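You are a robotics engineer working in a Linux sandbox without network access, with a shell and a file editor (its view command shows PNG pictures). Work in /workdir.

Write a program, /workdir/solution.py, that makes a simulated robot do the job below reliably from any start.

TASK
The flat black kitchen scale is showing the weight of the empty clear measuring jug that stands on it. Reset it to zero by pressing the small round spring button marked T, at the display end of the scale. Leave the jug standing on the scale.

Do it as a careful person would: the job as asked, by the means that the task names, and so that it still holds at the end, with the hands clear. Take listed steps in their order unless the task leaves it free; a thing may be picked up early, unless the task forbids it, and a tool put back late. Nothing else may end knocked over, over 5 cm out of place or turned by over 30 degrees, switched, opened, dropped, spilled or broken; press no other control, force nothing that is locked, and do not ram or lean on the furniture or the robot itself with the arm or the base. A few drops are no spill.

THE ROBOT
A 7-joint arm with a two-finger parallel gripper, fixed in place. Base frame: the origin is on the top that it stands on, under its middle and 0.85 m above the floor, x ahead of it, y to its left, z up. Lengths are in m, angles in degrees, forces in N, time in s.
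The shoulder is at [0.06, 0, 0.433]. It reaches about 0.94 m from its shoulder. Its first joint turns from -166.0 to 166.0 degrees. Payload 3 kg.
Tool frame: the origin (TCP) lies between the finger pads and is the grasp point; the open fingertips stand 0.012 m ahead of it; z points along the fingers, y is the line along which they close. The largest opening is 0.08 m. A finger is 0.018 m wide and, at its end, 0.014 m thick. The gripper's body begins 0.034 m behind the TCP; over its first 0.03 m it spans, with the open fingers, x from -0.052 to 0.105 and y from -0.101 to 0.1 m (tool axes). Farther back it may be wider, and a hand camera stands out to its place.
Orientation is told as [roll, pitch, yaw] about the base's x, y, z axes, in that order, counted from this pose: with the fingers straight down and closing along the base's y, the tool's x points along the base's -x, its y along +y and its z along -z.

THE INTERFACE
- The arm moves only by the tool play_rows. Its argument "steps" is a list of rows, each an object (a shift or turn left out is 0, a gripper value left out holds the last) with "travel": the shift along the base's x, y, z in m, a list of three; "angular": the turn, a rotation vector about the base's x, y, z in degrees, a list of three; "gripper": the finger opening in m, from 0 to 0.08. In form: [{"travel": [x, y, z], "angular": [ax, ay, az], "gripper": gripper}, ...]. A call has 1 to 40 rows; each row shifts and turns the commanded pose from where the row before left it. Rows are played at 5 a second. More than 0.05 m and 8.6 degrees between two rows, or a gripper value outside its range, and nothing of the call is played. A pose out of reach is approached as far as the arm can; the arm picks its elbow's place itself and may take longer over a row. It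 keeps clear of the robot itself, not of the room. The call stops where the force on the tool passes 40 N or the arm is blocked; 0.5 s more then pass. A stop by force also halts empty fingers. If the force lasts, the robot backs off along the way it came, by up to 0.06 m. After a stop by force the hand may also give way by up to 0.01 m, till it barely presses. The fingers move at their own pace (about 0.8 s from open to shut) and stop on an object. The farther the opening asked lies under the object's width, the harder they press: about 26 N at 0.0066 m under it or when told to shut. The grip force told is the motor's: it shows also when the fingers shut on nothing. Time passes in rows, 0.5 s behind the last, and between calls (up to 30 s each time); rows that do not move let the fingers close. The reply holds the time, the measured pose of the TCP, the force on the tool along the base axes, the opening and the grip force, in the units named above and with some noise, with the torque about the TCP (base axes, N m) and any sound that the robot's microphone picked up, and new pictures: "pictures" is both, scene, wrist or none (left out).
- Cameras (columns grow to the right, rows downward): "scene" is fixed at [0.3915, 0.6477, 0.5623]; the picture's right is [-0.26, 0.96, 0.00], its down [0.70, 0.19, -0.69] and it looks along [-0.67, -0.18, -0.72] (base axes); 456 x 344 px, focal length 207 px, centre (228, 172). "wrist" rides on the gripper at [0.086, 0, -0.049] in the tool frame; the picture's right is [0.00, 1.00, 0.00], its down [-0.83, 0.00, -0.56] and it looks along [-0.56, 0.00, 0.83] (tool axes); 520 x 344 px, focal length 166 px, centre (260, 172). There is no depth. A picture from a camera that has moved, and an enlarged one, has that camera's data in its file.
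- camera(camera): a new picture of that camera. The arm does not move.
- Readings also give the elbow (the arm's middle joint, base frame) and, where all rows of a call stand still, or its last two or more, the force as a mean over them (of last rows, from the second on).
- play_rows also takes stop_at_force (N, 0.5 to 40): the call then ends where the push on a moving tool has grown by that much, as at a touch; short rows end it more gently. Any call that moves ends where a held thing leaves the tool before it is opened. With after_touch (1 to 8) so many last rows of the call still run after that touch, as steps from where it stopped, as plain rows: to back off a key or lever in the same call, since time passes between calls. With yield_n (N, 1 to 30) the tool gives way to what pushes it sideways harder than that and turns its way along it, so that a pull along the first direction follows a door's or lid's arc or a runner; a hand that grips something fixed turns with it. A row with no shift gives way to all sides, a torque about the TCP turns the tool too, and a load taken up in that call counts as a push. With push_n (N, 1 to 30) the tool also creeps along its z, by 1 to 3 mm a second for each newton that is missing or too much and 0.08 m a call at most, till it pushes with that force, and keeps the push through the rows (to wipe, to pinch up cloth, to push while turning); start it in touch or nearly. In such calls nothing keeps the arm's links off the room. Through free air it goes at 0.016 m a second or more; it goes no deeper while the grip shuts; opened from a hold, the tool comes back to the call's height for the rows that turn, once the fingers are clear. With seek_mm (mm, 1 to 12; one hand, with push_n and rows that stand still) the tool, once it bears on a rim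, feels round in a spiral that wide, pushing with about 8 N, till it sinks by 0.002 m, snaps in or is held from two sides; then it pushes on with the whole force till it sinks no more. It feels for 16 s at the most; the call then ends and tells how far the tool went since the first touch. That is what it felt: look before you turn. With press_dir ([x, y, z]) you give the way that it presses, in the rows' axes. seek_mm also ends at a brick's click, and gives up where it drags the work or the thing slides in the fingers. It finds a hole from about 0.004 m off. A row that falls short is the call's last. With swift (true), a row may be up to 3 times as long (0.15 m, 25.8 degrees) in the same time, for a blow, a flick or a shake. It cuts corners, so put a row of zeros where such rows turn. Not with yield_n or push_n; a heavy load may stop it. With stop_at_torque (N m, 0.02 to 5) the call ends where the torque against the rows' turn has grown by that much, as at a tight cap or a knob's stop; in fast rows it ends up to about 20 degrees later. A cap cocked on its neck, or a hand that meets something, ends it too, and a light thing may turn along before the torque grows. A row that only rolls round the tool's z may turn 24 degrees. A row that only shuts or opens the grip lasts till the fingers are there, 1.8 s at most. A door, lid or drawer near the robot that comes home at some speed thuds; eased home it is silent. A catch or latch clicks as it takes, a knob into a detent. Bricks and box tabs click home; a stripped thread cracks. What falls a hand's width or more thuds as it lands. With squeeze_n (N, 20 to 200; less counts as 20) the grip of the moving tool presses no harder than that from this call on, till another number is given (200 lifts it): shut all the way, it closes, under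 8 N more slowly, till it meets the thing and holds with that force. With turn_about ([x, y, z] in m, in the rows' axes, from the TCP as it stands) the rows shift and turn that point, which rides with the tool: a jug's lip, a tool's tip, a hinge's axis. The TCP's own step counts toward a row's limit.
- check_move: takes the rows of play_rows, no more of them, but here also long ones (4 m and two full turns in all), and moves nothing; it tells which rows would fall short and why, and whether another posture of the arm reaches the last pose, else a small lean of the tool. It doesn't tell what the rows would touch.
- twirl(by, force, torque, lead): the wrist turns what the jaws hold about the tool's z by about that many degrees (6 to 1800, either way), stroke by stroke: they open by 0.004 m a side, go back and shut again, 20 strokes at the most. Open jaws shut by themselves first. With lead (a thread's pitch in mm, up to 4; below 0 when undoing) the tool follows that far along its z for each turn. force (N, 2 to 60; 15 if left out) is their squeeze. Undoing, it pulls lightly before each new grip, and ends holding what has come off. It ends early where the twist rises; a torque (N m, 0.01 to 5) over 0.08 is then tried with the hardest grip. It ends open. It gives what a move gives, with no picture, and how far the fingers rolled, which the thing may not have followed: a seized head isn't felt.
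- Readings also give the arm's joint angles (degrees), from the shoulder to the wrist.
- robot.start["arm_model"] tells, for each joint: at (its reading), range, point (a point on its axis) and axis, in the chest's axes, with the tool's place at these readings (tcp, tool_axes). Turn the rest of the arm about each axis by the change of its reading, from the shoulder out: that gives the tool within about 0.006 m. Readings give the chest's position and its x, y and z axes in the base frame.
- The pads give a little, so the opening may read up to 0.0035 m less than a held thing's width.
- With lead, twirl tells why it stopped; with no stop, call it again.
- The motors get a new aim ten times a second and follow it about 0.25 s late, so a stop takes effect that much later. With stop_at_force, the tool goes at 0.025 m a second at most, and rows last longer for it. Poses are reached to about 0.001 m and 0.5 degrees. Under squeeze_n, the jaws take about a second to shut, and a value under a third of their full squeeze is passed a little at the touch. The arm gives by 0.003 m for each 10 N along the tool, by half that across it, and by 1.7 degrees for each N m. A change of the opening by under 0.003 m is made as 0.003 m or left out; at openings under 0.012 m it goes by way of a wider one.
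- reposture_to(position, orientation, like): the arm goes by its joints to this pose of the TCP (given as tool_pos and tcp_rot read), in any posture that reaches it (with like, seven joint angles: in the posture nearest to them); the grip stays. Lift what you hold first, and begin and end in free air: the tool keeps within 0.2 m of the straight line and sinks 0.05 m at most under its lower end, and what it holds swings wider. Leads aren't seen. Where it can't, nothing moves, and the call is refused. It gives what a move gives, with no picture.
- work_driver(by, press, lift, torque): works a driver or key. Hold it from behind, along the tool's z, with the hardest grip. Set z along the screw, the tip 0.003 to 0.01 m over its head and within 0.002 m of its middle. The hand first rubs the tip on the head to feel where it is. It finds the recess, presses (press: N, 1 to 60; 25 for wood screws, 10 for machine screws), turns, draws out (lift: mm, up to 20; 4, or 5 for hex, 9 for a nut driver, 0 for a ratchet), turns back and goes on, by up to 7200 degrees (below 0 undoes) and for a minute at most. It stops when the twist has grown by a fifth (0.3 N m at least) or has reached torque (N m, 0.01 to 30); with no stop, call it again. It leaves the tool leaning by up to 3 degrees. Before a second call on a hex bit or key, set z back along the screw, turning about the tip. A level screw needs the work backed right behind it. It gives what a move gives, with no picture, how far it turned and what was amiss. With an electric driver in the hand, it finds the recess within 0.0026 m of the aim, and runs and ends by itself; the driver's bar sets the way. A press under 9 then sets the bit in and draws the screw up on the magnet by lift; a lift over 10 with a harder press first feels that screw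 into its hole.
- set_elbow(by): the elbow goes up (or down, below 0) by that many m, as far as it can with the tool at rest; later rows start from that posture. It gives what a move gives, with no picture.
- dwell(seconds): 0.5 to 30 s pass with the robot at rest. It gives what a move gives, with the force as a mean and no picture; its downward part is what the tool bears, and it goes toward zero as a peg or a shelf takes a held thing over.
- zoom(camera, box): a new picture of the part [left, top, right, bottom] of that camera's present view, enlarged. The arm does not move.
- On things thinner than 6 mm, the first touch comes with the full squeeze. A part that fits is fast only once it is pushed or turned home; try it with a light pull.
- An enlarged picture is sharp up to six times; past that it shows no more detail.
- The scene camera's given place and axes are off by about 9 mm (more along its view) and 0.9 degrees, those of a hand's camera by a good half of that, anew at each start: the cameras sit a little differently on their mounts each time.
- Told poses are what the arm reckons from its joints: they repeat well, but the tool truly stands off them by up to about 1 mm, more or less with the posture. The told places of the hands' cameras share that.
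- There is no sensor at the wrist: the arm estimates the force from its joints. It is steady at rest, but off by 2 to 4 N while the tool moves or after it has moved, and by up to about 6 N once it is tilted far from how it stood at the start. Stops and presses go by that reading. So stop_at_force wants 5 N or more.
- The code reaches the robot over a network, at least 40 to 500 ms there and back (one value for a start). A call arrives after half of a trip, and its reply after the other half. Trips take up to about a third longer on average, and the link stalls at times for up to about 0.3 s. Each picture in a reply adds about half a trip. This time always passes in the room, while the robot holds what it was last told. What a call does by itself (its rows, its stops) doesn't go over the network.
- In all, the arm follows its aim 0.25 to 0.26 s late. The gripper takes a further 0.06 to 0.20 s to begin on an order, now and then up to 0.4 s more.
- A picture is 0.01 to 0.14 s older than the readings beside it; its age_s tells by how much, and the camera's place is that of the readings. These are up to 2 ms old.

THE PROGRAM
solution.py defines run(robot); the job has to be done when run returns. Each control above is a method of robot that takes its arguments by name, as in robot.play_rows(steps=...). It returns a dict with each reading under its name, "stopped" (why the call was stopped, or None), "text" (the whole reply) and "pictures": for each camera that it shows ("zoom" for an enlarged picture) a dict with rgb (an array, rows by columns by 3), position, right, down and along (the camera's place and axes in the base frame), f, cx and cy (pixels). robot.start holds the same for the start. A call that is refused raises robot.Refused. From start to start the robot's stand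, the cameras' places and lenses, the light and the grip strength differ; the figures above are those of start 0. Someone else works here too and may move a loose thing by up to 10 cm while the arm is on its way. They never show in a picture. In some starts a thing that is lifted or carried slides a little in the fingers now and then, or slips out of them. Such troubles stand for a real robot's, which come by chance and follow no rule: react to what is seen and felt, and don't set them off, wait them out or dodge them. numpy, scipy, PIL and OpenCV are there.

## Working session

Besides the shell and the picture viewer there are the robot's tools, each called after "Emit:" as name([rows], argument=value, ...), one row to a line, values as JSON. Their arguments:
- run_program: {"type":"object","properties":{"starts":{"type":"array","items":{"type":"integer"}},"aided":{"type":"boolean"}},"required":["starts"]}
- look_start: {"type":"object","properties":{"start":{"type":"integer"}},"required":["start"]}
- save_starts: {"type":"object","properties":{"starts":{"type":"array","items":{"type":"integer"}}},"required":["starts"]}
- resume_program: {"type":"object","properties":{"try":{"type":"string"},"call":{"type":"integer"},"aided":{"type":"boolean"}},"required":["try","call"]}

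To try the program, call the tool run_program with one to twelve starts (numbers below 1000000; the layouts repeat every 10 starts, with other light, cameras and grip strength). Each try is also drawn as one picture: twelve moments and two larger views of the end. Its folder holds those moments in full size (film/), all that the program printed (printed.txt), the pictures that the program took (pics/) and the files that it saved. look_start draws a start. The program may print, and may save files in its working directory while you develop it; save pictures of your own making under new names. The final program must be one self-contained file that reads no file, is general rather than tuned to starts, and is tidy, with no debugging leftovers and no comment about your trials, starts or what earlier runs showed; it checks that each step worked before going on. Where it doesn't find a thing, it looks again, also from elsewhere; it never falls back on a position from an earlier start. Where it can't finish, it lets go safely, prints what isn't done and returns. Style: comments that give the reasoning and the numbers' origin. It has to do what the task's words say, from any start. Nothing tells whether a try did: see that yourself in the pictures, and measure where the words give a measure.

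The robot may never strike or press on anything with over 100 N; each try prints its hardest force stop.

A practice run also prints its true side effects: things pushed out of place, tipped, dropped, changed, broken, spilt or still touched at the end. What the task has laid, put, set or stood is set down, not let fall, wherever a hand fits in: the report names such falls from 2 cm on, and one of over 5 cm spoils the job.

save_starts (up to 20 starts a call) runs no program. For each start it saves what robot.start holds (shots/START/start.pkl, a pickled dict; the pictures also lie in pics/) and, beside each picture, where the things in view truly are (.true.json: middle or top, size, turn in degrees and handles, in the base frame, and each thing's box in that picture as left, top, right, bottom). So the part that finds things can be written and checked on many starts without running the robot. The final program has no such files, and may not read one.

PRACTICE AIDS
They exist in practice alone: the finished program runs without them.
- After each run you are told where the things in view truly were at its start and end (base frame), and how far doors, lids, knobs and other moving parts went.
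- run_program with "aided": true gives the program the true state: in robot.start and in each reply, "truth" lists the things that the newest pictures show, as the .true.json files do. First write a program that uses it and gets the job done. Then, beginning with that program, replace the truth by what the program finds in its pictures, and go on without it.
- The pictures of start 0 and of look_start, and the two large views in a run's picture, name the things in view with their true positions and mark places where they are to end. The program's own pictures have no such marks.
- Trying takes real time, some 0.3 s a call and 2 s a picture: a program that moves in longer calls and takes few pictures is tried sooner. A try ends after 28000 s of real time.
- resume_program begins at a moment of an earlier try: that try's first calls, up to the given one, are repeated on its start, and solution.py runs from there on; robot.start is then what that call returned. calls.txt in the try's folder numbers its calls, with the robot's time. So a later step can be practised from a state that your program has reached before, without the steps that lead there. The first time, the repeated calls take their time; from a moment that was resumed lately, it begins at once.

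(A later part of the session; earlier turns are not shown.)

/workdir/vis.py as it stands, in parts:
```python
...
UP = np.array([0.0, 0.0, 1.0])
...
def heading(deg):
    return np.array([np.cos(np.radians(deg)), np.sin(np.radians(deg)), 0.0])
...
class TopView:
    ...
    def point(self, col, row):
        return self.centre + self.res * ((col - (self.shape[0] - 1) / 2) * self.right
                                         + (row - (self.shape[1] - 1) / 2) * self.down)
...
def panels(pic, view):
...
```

Emit:
run_program(starts=[2,3,4,5,6,7,8,10,11,12,14,18], aided=true)

```text
start 2: the program ran to its end; ended at 18 s after 24 calls; force stops 0; side effects: none; picture: runs/005_start2/film.png
truly, at the start (base frame, m): measuring jug middle [0.405, 0.21, 0.091], turned -135.0 degrees; kitchen scale middle [0.403, 0.233, 0.009], turned -135.0 degrees; kettle base middle [0.544, -0.035, 0.012], turned -135.0 degrees; kettle switch middle [0.898, 0.418, 0.202], turned to 0.0 degrees (shut 0.0, open 14.0)
truly, at the end (base frame, m): kitchen scale tare button middle [0.303, 0.255, 0.019], slid to -0.0 (shut 0.0, open 0.002); measuring jug middle [0.405, 0.21, 0.091], turned -135.0 degrees; kitchen scale middle [0.403, 0.233, 0.009], turned -135.0 degrees
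truly, parts that move: kettle switch turns from 0 (shut) to 14 (open) degrees: 0 at the start, 0 to 0 on the way, 0 at the end; kitchen scale tare button slides from 0 (shut) to 2 (open) mm: -0 at the start, -0 to -0 on the way, -0 at the end; top drawer slides from 0 (shut) to 380 (open) mm: 0 at the start, 0 to 0 on the way, 0 at the end; middle drawer slides from 0 (shut) to 380 (open) mm: 0 at the start, 0 to 0 on the way, 0 at the end
[0.5015, 0.2486, 0.3403] [0.1309, 0.0399, 0.749] None
[0.2995, 0.36, 0.3397] [0.0498, 0.0241, 0.7589] None
[0.2976, 0.2974, 0.3319] [0.0169, -0.0089, 0.757] None
[0.2834, 0.3097, 0.1832] [0.1411, 0.0819, 0.7379] None
[0.2847, 0.2702, 0.1138] [0.1472, 0.1699, 0.698] None
[0.3056, 0.253, 0.0451] [0.1602, 0.2449, 0.625] None
PRESS None click
[0.2851, 0.2699, 0.114] [0.124, 0.1812, 0.697] None
[0.2823, 0.3091, 0.1841] [0.1171, 0.0972, 0.7401] None
[0.2973, 0.2975, 0.3303] [0.0699, -0.048, 0.7561] None
.
.
.
.
.

start 3: the program ran to its end; ended at 20 s after 24 calls; force stops 0; side effects: none; picture: runs/005_start3/film.png
truly, at the start (base frame, m): kitchen scale tare button middle [0.339, 0.291, 0.019], slid to -0.0 (shut 0.0, open 0.002); measuring jug middle [0.441, 0.246, 0.091], turned -135.0 degrees; kitchen scale middle [0.438, 0.269, 0.009], turned -135.0 degrees; kettle base middle [0.58, 0.0, 0.012], turned -135.0 degrees; kettle base plug middle [0.607, -0.225, 0.17], turned -135.0 degrees; kettle base cord middle [0.603, -0.18, 0.038]
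truly, at the end (base frame, m): kitchen scale tare button middle [0.339, 0.291, 0.019], slid to -0.0 (shut 0.0, open 0.002); measuring jug middle [0.441, 0.246, 0.091], turned -135.0 degrees; kitchen scale middle [0.438, 0.269, 0.009], turned -135.0 degrees
truly, parts that move: kitchen scale tare button slides from 0 (shut) to 2 (open) mm: -0 at the start, -0 to -0 on the way, -0 at the end; top drawer slides from 0 (shut) to 380 (open) mm: 0 at the start, 0 to 0 on the way, 0 at the end; middle drawer slides from 0 (shut) to 380 (open) mm: 0 at the start, 0 to 0 on the way, 0 at the end
[0.4621, 0.1463, 0.3397] [0.0681, 0.0061, 0.759] None
[0.2988, 0.3602, 0.3397] [0.0389, 0.0308, 0.7569] None
[0.3216, 0.2977, 0.3315] [0.0198, 0.0139, 0.757] None
[0.3037, 0.3043, 0.1838] [0.1531, 0.0759, 0.7369] None
[0.318, 0.298, 0.1136] [0.181, 0.1549, 0.6939] None
[0.3419, 0.2898, 0.0447] [0.1899, 0.228, 0.6279] None
PRESS None click
[0.3181, 0.2983, 0.1136] [0.1531, 0.1762, 0.6919] None
[0.304, 0.3037, 0.1845] [0.131, 0.092, 0.7379] None
[0.3201, 0.2981, 0.3309] [0.0611, -0.0228, 0.7589] None
.
.
.
.
.

start 4: the program ran to its end; ended at 26 s after 24 calls; force stops 0; side effects: none; picture: runs/005_start4/film.png
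truly, at the start (base frame, m): kitchen scale tare button middle [0.268, 0.22, 0.019], slid to -0.0 (shut 0.0, open 0.002); measuring jug middle [0.37, 0.175, 0.091], turned -135.0 degrees; kitchen scale middle [0.368, 0.198, 0.009], turned -135.0 degrees; kettle base middle [0.509, -0.071, 0.012], turned -135.0 degrees; top drawer middle [0.422, 0.282, -0.144], slid to 0.0 (shut 0.0, open 0.38)
truly, at the end (base frame, m): kitchen scale tare button middle [0.268, 0.22, 0.019], slid to -0.0 (shut 0.0, open 0.002); measuring jug middle [0.37, 0.175, 0.091], turned -135.0 degrees; kitchen scale middle [0.368, 0.198, 0.009], turned -135.0 degrees
truly, parts that move: kitchen scale tare button slides from 0 (shut) to 2 (open) mm: -0 at the start, -0 to -0 on the way, -0 at the end; top drawer slides from 0 (shut) to 380 (open) mm: 0 at the start, 0 to 0 on the way, 0 at the end; middle drawer slides from 0 (shut) to 380 (open) mm: 0 at the start, 0 to 0 on the way, 0 at the end
[0.4585, 0.1611, 0.3406] [0.0689, 0.0041, 0.7588] None
[0.2988, 0.3605, 0.339] [0.044, 0.0287, 0.7579] None
[0.2812, 0.3113, 0.3309] [0.0061, -0.0001, 0.7551] None
[0.2657, 0.3205, 0.1841] [0.14, 0.082, 0.7391] None
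[0.2675, 0.2843, 0.114] [0.1339, 0.1741, 0.699] None
[0.2705, 0.2191, 0.0456] [0.1378, 0.257, 0.619] None
PRESS None click
[0.2677, 0.2837, 0.1142] [0.1102, 0.1841, 0.6979] None
[0.2658, 0.3214, 0.1837] [0.11, 0.101, 0.7388] None
[0.2791, 0.3115, 0.3299] [0.0771, -0.051, 0.7549] None
.
.
.
.
.

start 5: the program ran to its end; ended at 21 s after 24 calls; force stops 0; side effects: none; picture: runs/005_start5/film.png
truly, at the start (base frame, m): kitchen scale tare button middle [0.303, 0.255, 0.019], slid to -0.0 (shut 0.0, open 0.002); measuring jug middle [0.405, 0.21, 0.091], turned -135.0 degrees; kitchen scale middle [0.403, 0.233, 0.009], turned -135.0 degrees; top drawer middle [0.457, 0.317, -0.144], slid to 0.0 (shut 0.0, open 0.38)
truly, at the end (base frame, m): kitchen scale tare button middle [0.303, 0.255, 0.019], slid to -0.0 (shut 0.0, open 0.002); measuring jug middle [0.405, 0.21, 0.091], turned -135.0 degrees; kitchen scale middle [0.403, 0.233, 0.009], turned -135.0 degrees
truly, parts that move: kitchen scale tare button slides from 0 (shut) to 2 (open) mm: -0 at the start, -0 to -0 on the way, -0 at the end; top drawer slides from 0 (shut) to 380 (open) mm: 0 at the start, 0 to 0 on the way, 0 at the end; middle drawer slides from 0 (shut) to 380 (open) mm: 0 at the start, 0 to 0 on the way, 0 at the end
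[0.3283, 0.3423, 0.3412] [0.069, 0.012, 0.7591] None
[0.3001, 0.3606, 0.3392] [0.0641, 0.017, 0.759] None
[0.2973, 0.2976, 0.3304] [0.0348, -0.0221, 0.7579] None
[0.2837, 0.3088, 0.1841] [0.1329, 0.086, 0.7391] None
[0.2844, 0.2705, 0.1137] [0.1431, 0.1721, 0.6981] None
[0.3053, 0.2537, 0.0454] [0.1592, 0.2449, 0.6249] None
PRESS None click
[0.2847, 0.27, 0.1137] [0.1249, 0.1798, 0.6968] None
[0.2835, 0.3087, 0.1835] [0.118, 0.0972, 0.7389] None
[0.2976, 0.2971, 0.3309] [0.0679, -0.0481, 0.7558] None
.
.
.
.
.

start 6: the program ran to its end; ended at 21 s after 24 calls; force stops 0; side effects: none; picture: runs/005_start6/film.png
truly, at the start (base frame, m): kitchen scale tare button middle [0.339, 0.291, 0.019], slid to -0.0 (shut 0.0, open 0.002); kettle base plug middle [0.607, -0.225, 0.17], turned -135.0 degrees; kettle base middle [0.58, 0.0, 0.012], turned -135.0 degrees; kettle base cord middle [0.603, -0.18, 0.038]; microwave plug middle [0.494, -0.338, 0.17], turned -135.0 degrees; measuring jug middle [0.441, 0.246, 0.091], turned -135.0 degrees; flask cup middle [0.364, -0.343, 0.232], turned -135.0 degrees; kitchen timer dial middle [0.438, -0.269, 0.048], turned to 0.0 degrees (shut 0.0, open 355.0); kitchen timer middle [0.438, -0.269, 0.017], turned -135.0 degrees; flask middle [0.364, -0.343, 0.127], turned -135.0 degrees; kitchen scale middle [0.438, 0.269, 0.009], turned -135.0 degrees
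truly, at the end (base frame, m): kitchen scale tare button middle [0.339, 0.291, 0.019], slid to -0.0 (shut 0.0, open 0.002); measuring jug middle [0.441, 0.246, 0.091], turned -135.0 degrees; kitchen scale middle [0.438, 0.269, 0.009], turned -135.0 degrees
truly, parts that move: kitchen scale tare button slides from 0 (shut) to 2 (open) mm: -0 at the start, -0 to -0 on the way, -0 at the end; kitchen timer dial turns from 0 (shut) to 355 (open) degrees: 0 at the start, 0 to 0 on the way, 0 at the end; top drawer slides from 0 (shut) to 380 (open) mm: 0 at the start, 0 to 0 on the way, 0 at the end; middle drawer slides from 0 (shut) to 380 (open) mm: 0 at the start, 0 to 0 on the way, 0 at the end
[0.484, -0.018, 0.34] [0.0651, -0.007, 0.7599] None
[0.3003, 0.361, 0.3402] [0.0308, 0.0389, 0.7559] None
[0.3208, 0.2969, 0.3307] [0.0079, 0.022, 0.7549] None
[0.3038, 0.3038, 0.1838] [0.1561, 0.0741, 0.7361] None
[0.3187, 0.2989, 0.113] [0.1833, 0.154, 0.6929] None
[0.3409, 0.2891, 0.046] [0.195, 0.2231, 0.6292] None
PRESS None click
[0.318, 0.2986, 0.1133] [0.1532, 0.1769, 0.6918] None
[0.3039, 0.3035, 0.184] [0.1319, 0.092, 0.7383] None
[0.3204, 0.2983, 0.331] [0.0608, -0.0232, 0.7591] None
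.
.
.
.
.

start 7: the program ran to its end; ended at 18 s after 24 calls; force stops 0; side effects: none; picture: runs/005_start7/film.png
truly, at the start (base frame, m): kitchen scale tare button middle [0.268, 0.22, 0.019], slid to -0.0 (shut 0.0, open 0.002); measuring jug middle [0.37, 0.175, 0.091], turned -135.0 degrees; kitchen scale middle [0.368, 0.198, 0.009], turned -135.0 degrees
truly, at the end (base frame, m): kitchen scale tare button middle [0.268, 0.22, 0.019], slid to -0.0 (shut 0.0, open 0.002); measuring jug middle [0.37, 0.175, 0.091], turned -135.0 degrees; kitchen scale middle [0.368, 0.198, 0.009], turned -135.0 degrees
truly, parts that move: kitchen scale tare button slides from 0 (shut) to 2 (open) mm: -0 at the start, -0 to -0 on the way, -0 at the end; top drawer slides from 0 (shut) to 380 (open) mm: 0 at the start, 0 to 0 on the way, 0 at the end; middle drawer slides from 0 (shut) to 380 (open) mm: 0 at the start, 0 to 0 on the way, 0 at the end
[0.262, 0.3477, 0.3401] [0.0481, -0.013, 0.7591] None
[0.3006, 0.36, 0.3397] [0.0651, 0.015, 0.7591] None
[0.2792, 0.3113, 0.331] [0.037, -0.023, 0.758] None
[0.2656, 0.3214, 0.1842] [0.127, 0.0909, 0.739] None
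[0.2675, 0.2838, 0.1133] [0.132, 0.1759, 0.699] None
[0.2711, 0.2196, 0.0458] [0.1371, 0.2572, 0.6191] None
PRESS None click
[0.2674, 0.2839, 0.1139] [0.111, 0.1842, 0.698] None
[0.2656, 0.3212, 0.1841] [0.11, 0.101, 0.7399] None
[0.2796, 0.3116, 0.3302] [0.0771, -0.0498, 0.755] None
.
.
.
.
.

start 8: the program ran to its end; ended at 26 s after 24 calls; force stops 0; side effects: none; picture: runs/005_start8/film.png
truly, at the start (base frame, m): kitchen scale tare button middle [0.303, 0.255, 0.019], slid to -0.0 (shut 0.0, open 0.002); measuring jug middle [0.405, 0.21, 0.091], turned -135.0 degrees; kitchen scale middle [0.403, 0.233, 0.009], turned -135.0 degrees; top drawer middle [0.457, 0.317, -0.144], slid to 0.0 (shut 0.0, open 0.38)
truly, at the end (base frame, m): kitchen scale tare button middle [0.303, 0.255, 0.019], slid to -0.0 (shut 0.0, open 0.002); measuring jug middle [0.405, 0.21, 0.091], turned -135.0 degrees; kitchen scale middle [0.403, 0.233, 0.009], turned -135.0 degrees
truly, parts that move: kitchen scale tare button slides from 0 (shut) to 2 (open) mm: -0 at the start, -0 to -0 on the way, -0 at the end; top drawer slides from 0 (shut) to 380 (open) mm: 0 at the start, 0 to 0 on the way, 0 at the end; middle drawer slides from 0 (shut) to 380 (open) mm: 0 at the start, 0 to 0 on the way, 0 at the end
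[0.3724, 0.2852, 0.3401] [0.062, 0.005, 0.76] None
[0.2998, 0.3605, 0.3399] [0.0562, 0.0208, 0.759] None
[0.298, 0.297, 0.3311] [0.0239, -0.0141, 0.7571] None
[0.2827, 0.3094, 0.1839] [0.137, 0.0841, 0.739] None
[0.2851, 0.27, 0.1136] [0.145, 0.171, 0.698] None
[0.3056, 0.2533, 0.0455] [0.159, 0.246, 0.624] None
PRESS None click
[0.2855, 0.2703, 0.1144] [0.124, 0.1799, 0.6983] None
[0.2827, 0.3086, 0.1832] [0.116, 0.0989, 0.739] None
[0.2971, 0.2983, 0.3312] [0.075, -0.0531, 0.7551] None
.
.
.
.
.

start 10: the program ran to its end; ended at 25 s after 24 calls; force stops 0; side effects: none; picture: runs/005_start10/film.png
truly, at the start (base frame, m): measuring jug middle [0.441, 0.246, 0.091], turned -135.0 degrees; kitchen scale middle [0.438, 0.269, 0.009], turned -135.0 degrees; kettle base middle [0.58, 0.0, 0.012], turned -135.0 degrees; top drawer middle [0.493, 0.352, -0.144], slid to 0.0 (shut 0.0, open 0.38)
truly, at the end (base frame, m): kitchen scale tare button middle [0.339, 0.291, 0.019], slid to -0.0 (shut 0.0, open 0.002); measuring jug middle [0.441, 0.246, 0.091], turned -135.0 degrees; kitchen scale middle [0.438, 0.269, 0.009], turned -135.0 degrees
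truly, parts that move: top drawer slides from 0 (shut) to 380 (open) mm: 0 at the start, 0 to 0 on the way, 0 at the end; kitchen scale tare button slides from 0 (shut) to 2 (open) mm: -0 at the start, -0 to -0 on the way, -0 at the end; middle drawer slides from 0 (shut) to 380 (open) mm: 0 at the start, 0 to 0 on the way, 0 at the end
[0.5029, 0.2455, 0.3404] [0.1309, 0.0389, 0.749] None
[0.3001, 0.3603, 0.3394] [0.0499, 0.025, 0.7589] None
[0.3208, 0.2974, 0.3307] [0.0322, 0.003, 0.7579] None
[0.3041, 0.304, 0.184] [0.147, 0.081, 0.7368] None
[0.3172, 0.2987, 0.113] [0.183, 0.154, 0.694] None
[0.3423, 0.2902, 0.0461] [0.1959, 0.222, 0.6299] None
PRESS None click
[0.3182, 0.2977, 0.1135] [0.1499, 0.177, 0.6918] None
[0.3046, 0.3046, 0.1843] [0.1311, 0.093, 0.7382] None
[0.3193, 0.2972, 0.3304] [0.0608, -0.024, 0.7591] None
.
.
.
.
.

start 11: the program ran to its end; ended at 22 s after 24 calls; force stops 0; side effects: none; picture: runs/005_start11/film.png
truly, at the start (base frame, m): kitchen scale tare button middle [0.268, 0.22, 0.019], slid to -0.0 (shut 0.0, open 0.002); measuring jug middle [0.37, 0.175, 0.091], turned -135.0 degrees; kitchen scale middle [0.368, 0.198, 0.009], turned -135.0 degrees
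truly, at the end (base frame, m): kitchen scale tare button middle [0.268, 0.22, 0.019], slid to -0.0 (shut 0.0, open 0.002); measuring jug middle [0.37, 0.175, 0.091], turned -135.0 degrees; kitchen scale middle [0.368, 0.198, 0.009], turned -135.0 degrees
truly, parts that move: kitchen scale tare button slides from 0 (shut) to 2 (open) mm: -0 at the start, -0 to -0 on the way, -0 at the end
[0.3286, 0.3027, 0.3401] [0.0489, -0.0089, 0.7591] None
[0.3001, 0.3593, 0.3392] [0.0591, 0.019, 0.7591] None
[0.2801, 0.3121, 0.3322] [0.028, -0.018, 0.7581] None
[0.265, 0.321, 0.1832] [0.131, 0.0891, 0.739] None
[0.2675, 0.2839, 0.1137] [0.1349, 0.1741, 0.6991] None
[0.2715, 0.2191, 0.0452] [0.1391, 0.258, 0.617] None
PRESS None click
[0.2679, 0.2841, 0.1147] [0.1099, 0.1841, 0.6991] None
[0.265, 0.3215, 0.1837] [0.109, 0.102, 0.7391] None
[0.2803, 0.311, 0.3299] [0.0791, -0.0499, 0.7549] None
.
.
.
.
.

start 12: the program ran to its end; ended at 19 s after 24 calls; force stops 0; side effects: none; picture: runs/005_start12/film.png
truly, at the start (base frame, m): kettle base middle [0.544, -0.035, 0.012], turned -135.0 degrees; measuring jug middle [0.405, 0.21, 0.091], turned -135.0 degrees; kitchen scale middle [0.403, 0.233, 0.009], turned -135.0 degrees; kettle base plug middle [0.571, -0.26, 0.17], turned -135.0 degrees; kettle base cord middle [0.567, -0.215, 0.038]; top drawer middle [0.457, 0.317, -0.144], slid to 0.0 (shut 0.0, open 0.38); kitchen timer dial middle [0.403, -0.304, 0.048], turned to 0.0 degrees (shut 0.0, open 355.0)
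truly, at the end (base frame, m): kitchen scale tare button middle [0.303, 0.255, 0.019], slid to -0.0 (shut 0.0, open 0.002); measuring jug middle [0.405, 0.21, 0.091], turned -135.0 degrees; kitchen scale middle [0.403, 0.233, 0.009], turned -135.0 degrees
truly, parts that move: top drawer slides from 0 (shut) to 380 (open) mm: 0 at the start, 0 to 0 on the way, 0 at the end; kitchen timer dial turns from 0 (shut) to 355 (open) degrees: 0 at the start, 0 to 0 on the way, 0 at the end; kitchen scale tare button slides from 0 (shut) to 2 (open) mm: -0 at the start, -0 to -0 on the way, -0 at the end; middle drawer slides from 0 (shut) to 380 (open) mm: 0 at the start, 0 to 0 on the way, 0 at the end
[0.5532, 0.0789, 0.3403] [0.134, 0.0121, 0.7511] None
[0.3005, 0.3601, 0.34] [0.037, 0.0341, 0.7572] None
[0.2976, 0.2977, 0.3311] [-0.0022, 0.0071, 0.7541] None
[0.2835, 0.3092, 0.1835] [0.1451, 0.0781, 0.738] None
[0.285, 0.27, 0.1132] [0.1441, 0.172, 0.698] None
[0.3054, 0.2536, 0.0459] [0.16, 0.2441, 0.6259] None
PRESS None click
[0.2849, 0.2699, 0.113] [0.1261, 0.1809, 0.697] None
[0.2833, 0.3085, 0.1844] [0.119, 0.0949, 0.74] None
[0.2975, 0.2977, 0.3307] [0.0709, -0.051, 0.755] None
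.
.
.
.
.

start 14: the program ran to its end; ended at 22 s after 24 calls; force stops 0; side effects: none; picture: runs/005_start14/film.png
truly, at the start (base frame, m): kitchen scale tare button middle [0.268, 0.22, 0.019], slid to -0.0 (shut 0.0, open 0.002); measuring jug middle [0.37, 0.175, 0.091], turned -135.0 degrees; kitchen scale middle [0.368, 0.198, 0.009], turned -135.0 degrees
truly, at the end (base frame, m): kitchen scale tare button middle [0.268, 0.22, 0.019], slid to -0.0 (shut 0.0, open 0.002); measuring jug middle [0.37, 0.175, 0.091], turned -135.0 degrees; kitchen scale middle [0.368, 0.198, 0.009], turned -135.0 degrees
truly, parts that move: kitchen scale tare button slides from 0 (shut) to 2 (open) mm: -0 at the start, -0 to -0 on the way, -0 at the end; top drawer slides from 0 (shut) to 380 (open) mm: 0 at the start, 0 to 0 on the way, 0 at the end; middle drawer slides from 0 (shut) to 380 (open) mm: 0 at the start, 0 to 0 on the way, 0 at the end
[0.3498, 0.3883, 0.3401] [0.0971, 0.05, 0.7539] None
[0.3005, 0.3599, 0.3402] [0.0638, 0.0149, 0.759] None
[0.2794, 0.3117, 0.3308] [0.0351, -0.023, 0.7579] None
[0.2662, 0.3218, 0.1843] [0.128, 0.091, 0.739] None
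[0.2673, 0.2832, 0.1133] [0.1319, 0.1761, 0.699] None
[0.2713, 0.2194, 0.0458] [0.1389, 0.2558, 0.619] None
PRESS None click
[0.2675, 0.2843, 0.1137] [0.1108, 0.184, 0.6981] None
[0.2651, 0.321, 0.1841] [0.1111, 0.1, 0.7398] None
[0.2799, 0.3109, 0.3303] [0.075, -0.0509, 0.7552] None
.
.
.
.
.

start 18: the program ran to its end; ended at 20 s after 24 calls; force stops 0; side effects: none; picture: runs/005_start18/film.png
truly, at the start (base frame, m): kitchen scale tare button middle [0.303, 0.255, 0.019], slid to -0.0 (shut 0.0, open 0.002); measuring jug middle [0.405, 0.21, 0.091], turned -135.0 degrees; kitchen scale middle [0.403, 0.233, 0.009], turned -135.0 degrees
truly, at the end (base frame, m): kitchen scale tare button middle [0.303, 0.255, 0.019], slid to -0.0 (shut 0.0, open 0.002); measuring jug middle [0.405, 0.21, 0.091], turned -135.0 degrees; kitchen scale middle [0.403, 0.233, 0.009], turned -135.0 degrees
truly, parts that move: kitchen scale tare button slides from 0 (shut) to 2 (open) mm: -0 at the start, -0 to -0 on the way, -0 at the end; top drawer slides from 0 (shut) to 380 (open) mm: 0 at the start, 0 to 0 on the way, 0 at the end; middle drawer slides from 0 (shut) to 380 (open) mm: 0 at the start, 0 to 0 on the way, 0 at the end
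[0.3328, 0.2887, 0.3401] [0.041, -0.013, 0.7588] None
[0.299, 0.3604, 0.3403] [0.056, 0.0201, 0.759] None
[0.2981, 0.297, 0.3309] [0.0251, -0.0151, 0.7571] None
[0.2833, 0.3096, 0.1842] [0.136, 0.0839, 0.7391] None
[0.2845, 0.2698, 0.1129] [0.144, 0.173, 0.6969] None
[0.3062, 0.2542, 0.046] [0.1599, 0.2429, 0.6268] None
PRESS None click
[0.2843, 0.2702, 0.1138] [0.126, 0.18, 0.6968] None
[0.2832, 0.3089, 0.1841] [0.118, 0.0958, 0.74] None
[0.2976, 0.2982, 0.3307] [0.0681, -0.0469, 0.7561] None
.
.
.
.
.
```

```bash
cd /workdir; python3 -c "
import pickle
L=pickle.load(open('runs/005_start2/log.pkl','rb'))
for r in L:
    if r.get('heard'): print(r['text']); print([k for k in r])
"; cat > /tmp/v.py <<'E'
import pickle,numpy as np
from PIL import Image
S=[2,3,4,5,6,7,8,10,11,12,14,18]
rows=[]
for s in S:
    L=pickle.load(open(f'/workdir/runs/005_start{s}/log.pkl','rb'))
    Z=[r['pictures']['zoom']['rgb'] for r in L if 'zoom' in r['pictures']]
    rows.append(np.hstack([np.array(Image.fromarray(z).resize((234,155))) for z in Z]))
Image.fromarray(np.vstack(rows)).save('/tmp/a.png')
E
python3 /tmp/v.py
```

```text
time: 14.1
tool_pos: [0.3057, 0.2534, 0.0497]
tcp_rot: [-0.1, -10.1, -20.0]
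wrist_force: [-1.2, 1.2, -1.6]
wrist_torque: [-0.14, -0.16, -0.07]
grip_width: 0.0
finger_force: 32.2
joint angles: [74.4, 38.4, -25.0, 155.5, -21.6, -15.0, 95.7]
elbow: [0.1621, 0.236, 0.6339]
joints allow a turn about the tool's z of: [120.0, -360.0]
a touch in row 16; it went on from row 21
chest position: [0.0001, -0.0, 0.4331]
chest axes: [[1.0, 0.0, 0.0], [0.0, 1.0, 0.0], [0.0, 0.0, 1.0]]
heard: click
['stopped', 'text', 'time', 'tool_pos', 'tcp_rot', 'wrist_force', 'wrist_torque', 'grip_width', 'finger_force', 'joint angles', 'elbow', "joints allow a turn about the tool's z of", 'a touch in row 16; it went on from row 21', 'chest position', 'chest axes', 'heard', 'truth', 'pictures']
```

View /tmp/a.png

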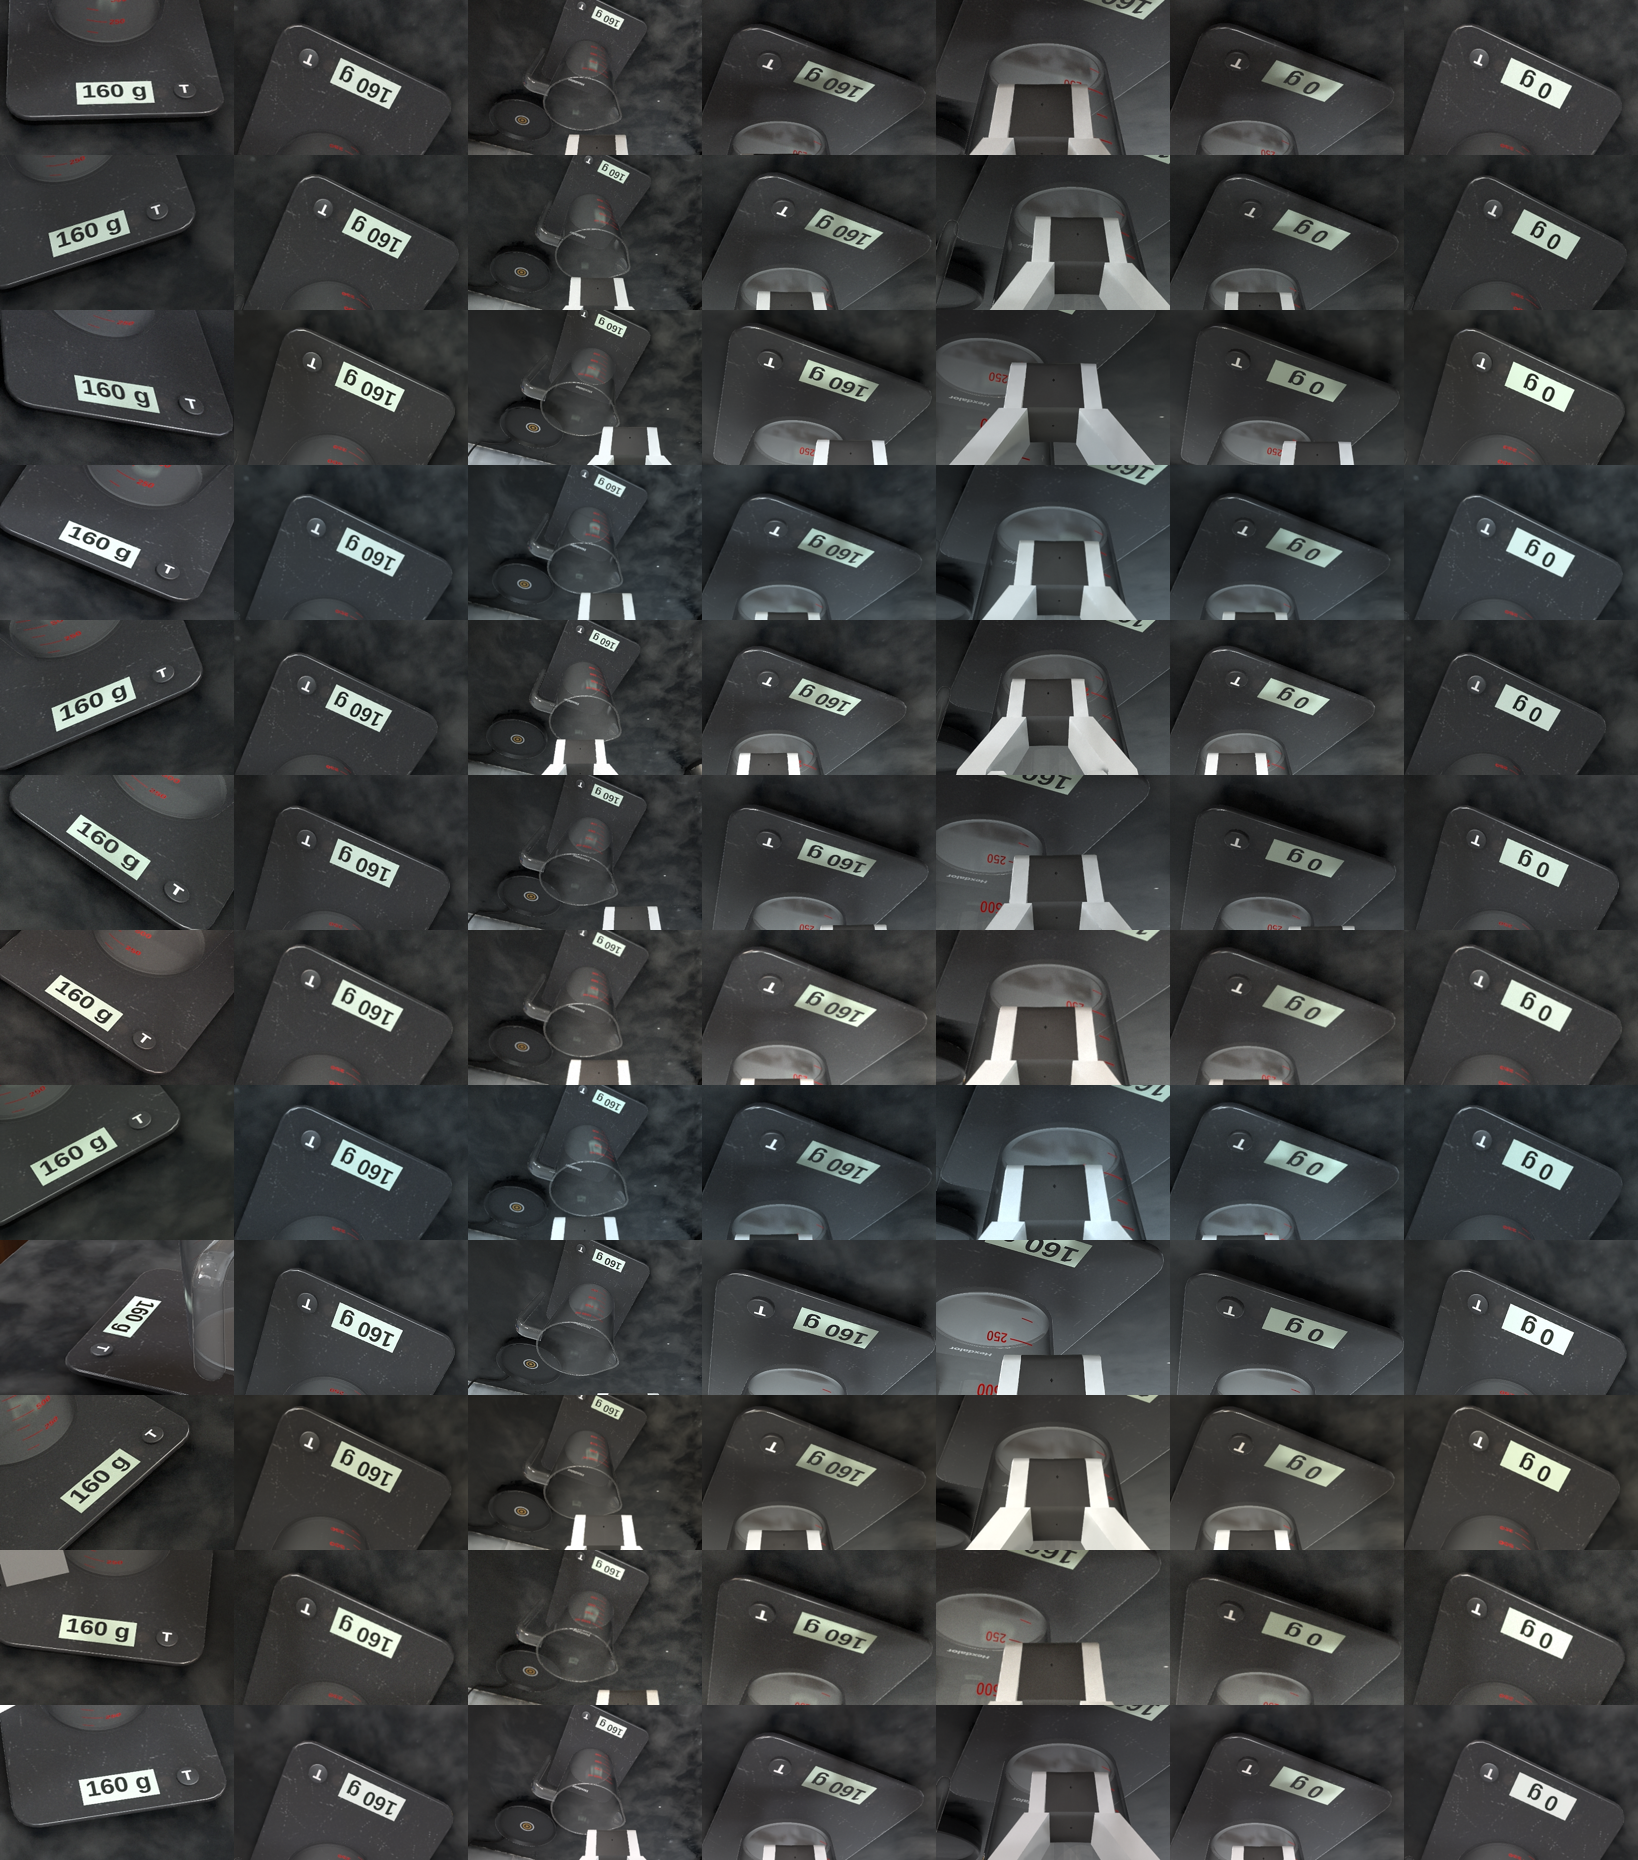

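```bash
cd /workdir; cat >> vis.py <<'E'

def edge_at(profile):
    rise = np.maximum(np.gradient(cv2.GaussianBlur(profile[None], (0, 0), 1.0)[0]), 0)
    k = int(np.argmax(rise))
    near = np.arange(max(k - 4, 0), min(k + 5, len(rise)))
    return near @ rise[near] / max(rise[near].sum(), 1e-6)
def fit_display(pic, centre, right, size):
    res, band = 0.00025, 0.004
    n=int(round(band/res))
    for _ in range(2):
        v = TopView(pic, centre, right, size + 2*band, res); g=v.grey
        h,w=g.shape
        depth=n+7
        mid=slice(2*n,h-2*n)
        left=edge_at(np.percentile(g[mid,:depth],80,axis=0)); rt=w-1-edge_at(np.percentile(g[mid,::-1][:,:depth],80,axis=0))
        tb=[]
        for cols in (slice(2*n,w//2),slice(w//2,w-2*n)):
            tb.append([edge_at(np.percentile(g[:depth,cols],80,axis=1)),h-1-edge_at(np.percentile(g[::-1,cols][:depth],80,axis=1))])
        tb=np.array(tb)
        slope=(tb[1].mean()-tb[0].mean())/(w/2-2*n)
        centre=v.point((left+rt)/2,tb.mean())
        right=right+slope*v.down; right/=np.linalg.norm(right)
        size=np.array([rt-left,(tb[:,1]-tb[:,0]).mean()])*res
    return centre,right,size
def find_t(pic,centre,right):
    res=0.00025
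    t=np.zeros((52,48),np.float32); t[8:15,9:39]=1; t[8:44,20:28]=1
    t=cv2.GaussianBlur(t,(0,0),1.5)
    v=TopView(pic,centre+BUTTON_GAP*right+0.003*UP,right,(0.028,0.028),res)
    m=cv2.matchTemplate(v.grey,t,cv2.TM_CCOEFF_NORMED)
    _,sc,_,(c,r)=cv2.minMaxLoc(m)
    return sc,v.point(c+23.5,r+25.5)
E
cat > /tmp/t2.py <<'E'
import sys; sys.path.insert(0,'/workdir')
from vis import *
import pickle,time,json
np.set_printoptions(precision=1,suppress=True)
BT=[np.array(b) for b in ([.3388,.2907,.021],[.2681,.22,.021],[.3034,.2553,.021])]
S=[2,3,4,5,6,7,8,10,11,12,14,18]
A=[];ims=[]
for s in S:
    L=pickle.load(open(f'/workdir/runs/005_start{s}/log.pkl','rb'))
    Z=[r['pictures']['zoom'] for r in L if 'zoom' in r['pictures']]
    B=BT[s%10%3]; D=B+heading(45)*0.056; D[2]=.018
    out=f'{s:2d}'; a=[]
    for k in (0,1,3,5,6):
        p=Z[k]
        P=panels(p,TopView(p,D,heading(0),(.2,.2),0.001))
        if not P: out+=' | none'; continue
        c,r,sz=fit_display(p,*P[0][1:4])
        (s1,b,r),(s2,_,_)=sorted([(*find_t(p,c,q),q) for q in (r,-r)],key=lambda x:-x[0])
        e=(b-B)*1000
        out+=' | %.2f %.2f %.1fx%.1f g%.1f,%.1f e%5.1f%5.1f'%(s1,s2,*(sz*1000),(b-c)@r*1000,(b-c)@np.cross(UP,r)*1000,e@heading(160),e@heading(70)) if k in(0,1,3) else ''
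        a.append([*(sz*1000),(b-c)@r*1000,(b-c)@np.cross(UP,r)*1000,np.degrees(np.arctan2(r[1],r[0])),p['position'][2]-.018,*e[:2],*(p['position']-b)[:2]*1000,s1,s2])
    A.append(a); print(out)
A=np.array(A); np.set_printoptions(precision=2); print(A.mean(0)); print(A.std(0))
for k in (1,2,3,4):
  for nm,f in (('none',np.ones(12)),('len',A[:,k,0]/A[:,k,0].mean()),('gap',A[:,k,2]/A[:,k,2].mean())):
    e=A[:,k,6:8]+A[:,k,8:10]*(1-1/f)[:,None]
    print(k,nm,e.mean(0),e.std(0),np.linalg.norm(e,axis=1).max())
E
python3 /tmp/t2.py
cat > /tmp/t3.py <<'E'
import sys; sys.path.insert(0,'/workdir')
from vis import *
import pickle
from PIL import Image
BT=[np.array(b) for b in ([.3388,.2907,.021],[.2681,.22,.021],[.3034,.2553,.021])]
rows=[]
for z in (0.163,0.02):
  r=[]
  for s in [2,3,4,5,11]:
    L=pickle.load(open(f'/workdir/runs/005_start{s}/log.pkl','rb'))
    Z=[r['pictures']['zoom'] for r in L if 'zoom' in r['pictures']]
    J=BT[s%10%3]+[0.112,-0.035,0]; J[2]=z
    v=TopView(Z[2],J,heading(225),(.24,.24),.00075).rgb
    v=(255*(v/255)**.6).astype('u1')
    for k in range(0,320,40): v[::4,k]=(255,255,0); v[k,::4]=(255,255,0)
    r.append(v)
  rows.append(np.hstack(r))
Image.fromarray(np.vstack(rows)).save('/tmp/a.png')
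E
python3 /tmp/t3.py
```

```text
 2 | 0.99 0.42 60.2x24.1 g54.7,-0.0 e 16.2 -5.6 | 0.98 0.28 61.3x24.7 g55.5,0.2 e  0.3 -2.4 | 0.98 0.21 63.0x25.2 g57.3,0.2 e -2.0 -2.9
 3 | 0.99 0.36 60.5x24.5 g55.0,0.0 e-15.3  1.2 | 0.98 0.25 59.9x24.1 g54.2,0.2 e  3.7 10.5 | 0.98 0.19 59.1x23.5 g53.7,-0.2 e  5.5  7.6
 4 | 0.99 0.23 60.2x24.3 g54.5,-0.0 e  8.8 -9.0 | 0.98 0.29 59.8x24.1 g54.3,-0.0 e  6.5  3.3 | 0.98 0.40 58.5x23.5 g53.0,-0.3 e  9.7  3.6
 5 | 0.99 0.43 60.3x24.2 g54.7,0.0 e  5.8 -0.8 | 0.98 0.33 59.9x24.2 g54.2,-0.0 e -3.0  3.4 | 0.99 0.36 59.6x23.9 g54.0,-0.3 e -2.9  2.4
 6 | 0.99 0.39 60.6x24.7 g55.0,0.0 e -9.2  0.1 | 0.97 0.29 58.0x23.5 g52.5,-0.0 e -5.3 -4.0 | 0.96 0.25 54.7x22.2 g49.8,-0.5 e  0.5 -2.4
 7 | 0.98 0.34 60.5x24.4 g54.7,-0.0 e  0.2 -6.1 | 0.98 0.30 60.3x24.4 g54.5,0.0 e -4.0 -3.2 | 0.99 0.35 59.8x24.5 g54.5,-0.0 e -4.8 -0.4
 8 | 0.98 0.44 59.2x23.7 g53.8,-0.0 e  5.9 13.7 | 0.98 0.27 61.1x24.6 g55.2,0.2 e  8.4 -0.8 | 0.97 0.14 61.7x24.6 g56.0,0.2 e  4.5 -1.7
10 | 0.98 0.36 62.4x25.4 g56.8,0.2 e-33.9 -7.3 | 0.98 0.37 61.8x25.0 g56.0,0.2 e  3.0 -0.2 | 0.98 0.20 63.3x25.7 g57.5,0.2 e  2.7  0.1
11 | 0.98 0.28 61.3x24.3 g56.0,0.5 e -3.7 -2.9 | 0.96 0.28 62.6x25.2 g56.8,0.2 e -3.6 -2.7 | 0.94 0.32 66.9x26.9 g60.7,0.5 e -8.6 -7.0
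12 | 0.99 0.29 62.3x25.0 g56.5,0.3 e -7.0 -9.4 | 0.99 0.31 60.2x24.3 g54.5,0.2 e 11.3 -1.6 | 0.99 0.22 59.1x23.8 g53.8,-0.0 e  9.0  0.4
14 | 0.99 0.36 59.5x23.8 g54.0,-0.0 e  0.8  3.0 | 0.98 0.23 61.9x25.1 g56.0,0.3 e  0.6 -2.8 | 0.97 0.32 64.3x26.1 g58.2,0.2 e -2.9 -4.9
18 | 0.98 0.33 62.4x25.1 g56.7,0.3 e  8.7-14.7 | 0.98 0.28 59.2x24.0 g53.5,-0.0 e -8.0  6.3 | 0.99 0.27 57.9x23.3 g52.5,-0.3 e -1.7  5.6
[[  60.78   24.45   55.21    0.1  -134.77    0.58    0.69   -3.61 -203.79
   238.76    0.99    0.35]
 [  60.49   24.43   54.77    0.15 -135.21    0.36   -0.61    0.73  -82.79
    78.35    0.98    0.29]
 [  60.66   24.44   55.08   -0.   -135.21    0.13   -0.69    0.29  -99.81
    60.91    0.98    0.27]
 [  61.54   25.46   55.48    0.4  -135.53    0.13   -0.66    0.36  -99.65
    60.93    0.98    0.27]
 [  60.97   24.44   54.56    0.17 -135.23    0.36   -0.59    0.77  -83.26
    78.72    0.98    0.29]]
[[  1.03   0.49   0.99   0.16   0.46   0.07  12.26   7.99  90.04 293.43
    0.     0.06]
 [  1.23   0.48   1.13   0.12   0.37   0.     5.46   4.53  12.56  34.53
    0.01   0.03]
 [  3.17   1.28   2.86   0.29   0.46   0.     4.49   5.03   8.58  27.29
    0.01   0.08]
 [  2.88   2.94   2.38   1.26   1.     0.     4.46   5.03   8.53  27.31
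    0.02   0.08]
 [  1.24   0.48   1.69   0.12   0.38   0.     5.47   4.55  12.37  34.2
    0.01   0.02]]
1 none [-0.61  0.73] [5.46 4.53] 11.370751017349523
1 len [-0.46  0.98] [6.35 4.29] 11.849410815036482
1 gap [-0.46  0.99] [6.37 4.32] 12.001558319397981
2 none [-0.69  0.29] [4.49 5.03] 11.097731500948141
2 len [-0.33  0.79] [5.89 3.52] 11.95207753183381
2 gap [-0.33  0.78] [5.88 3.47] 11.714335920175827
3 none [-0.66  0.36] [4.46 5.03] 10.809312788817465
3 len [-0.42  0.6 ] [5.56 2.94] 10.81846601129166
3 gap [-0.42  0.76] [5.1  2.98] 10.271649166821934
4 none [-0.59  0.77] [5.47 4.55] 11.246185663879627
4 len [-0.57  0.73] [5.85 3.89] 12.315218621541343
4 gap [-0.31  1.15] [7.05 4.73] 16.37102625832373
```

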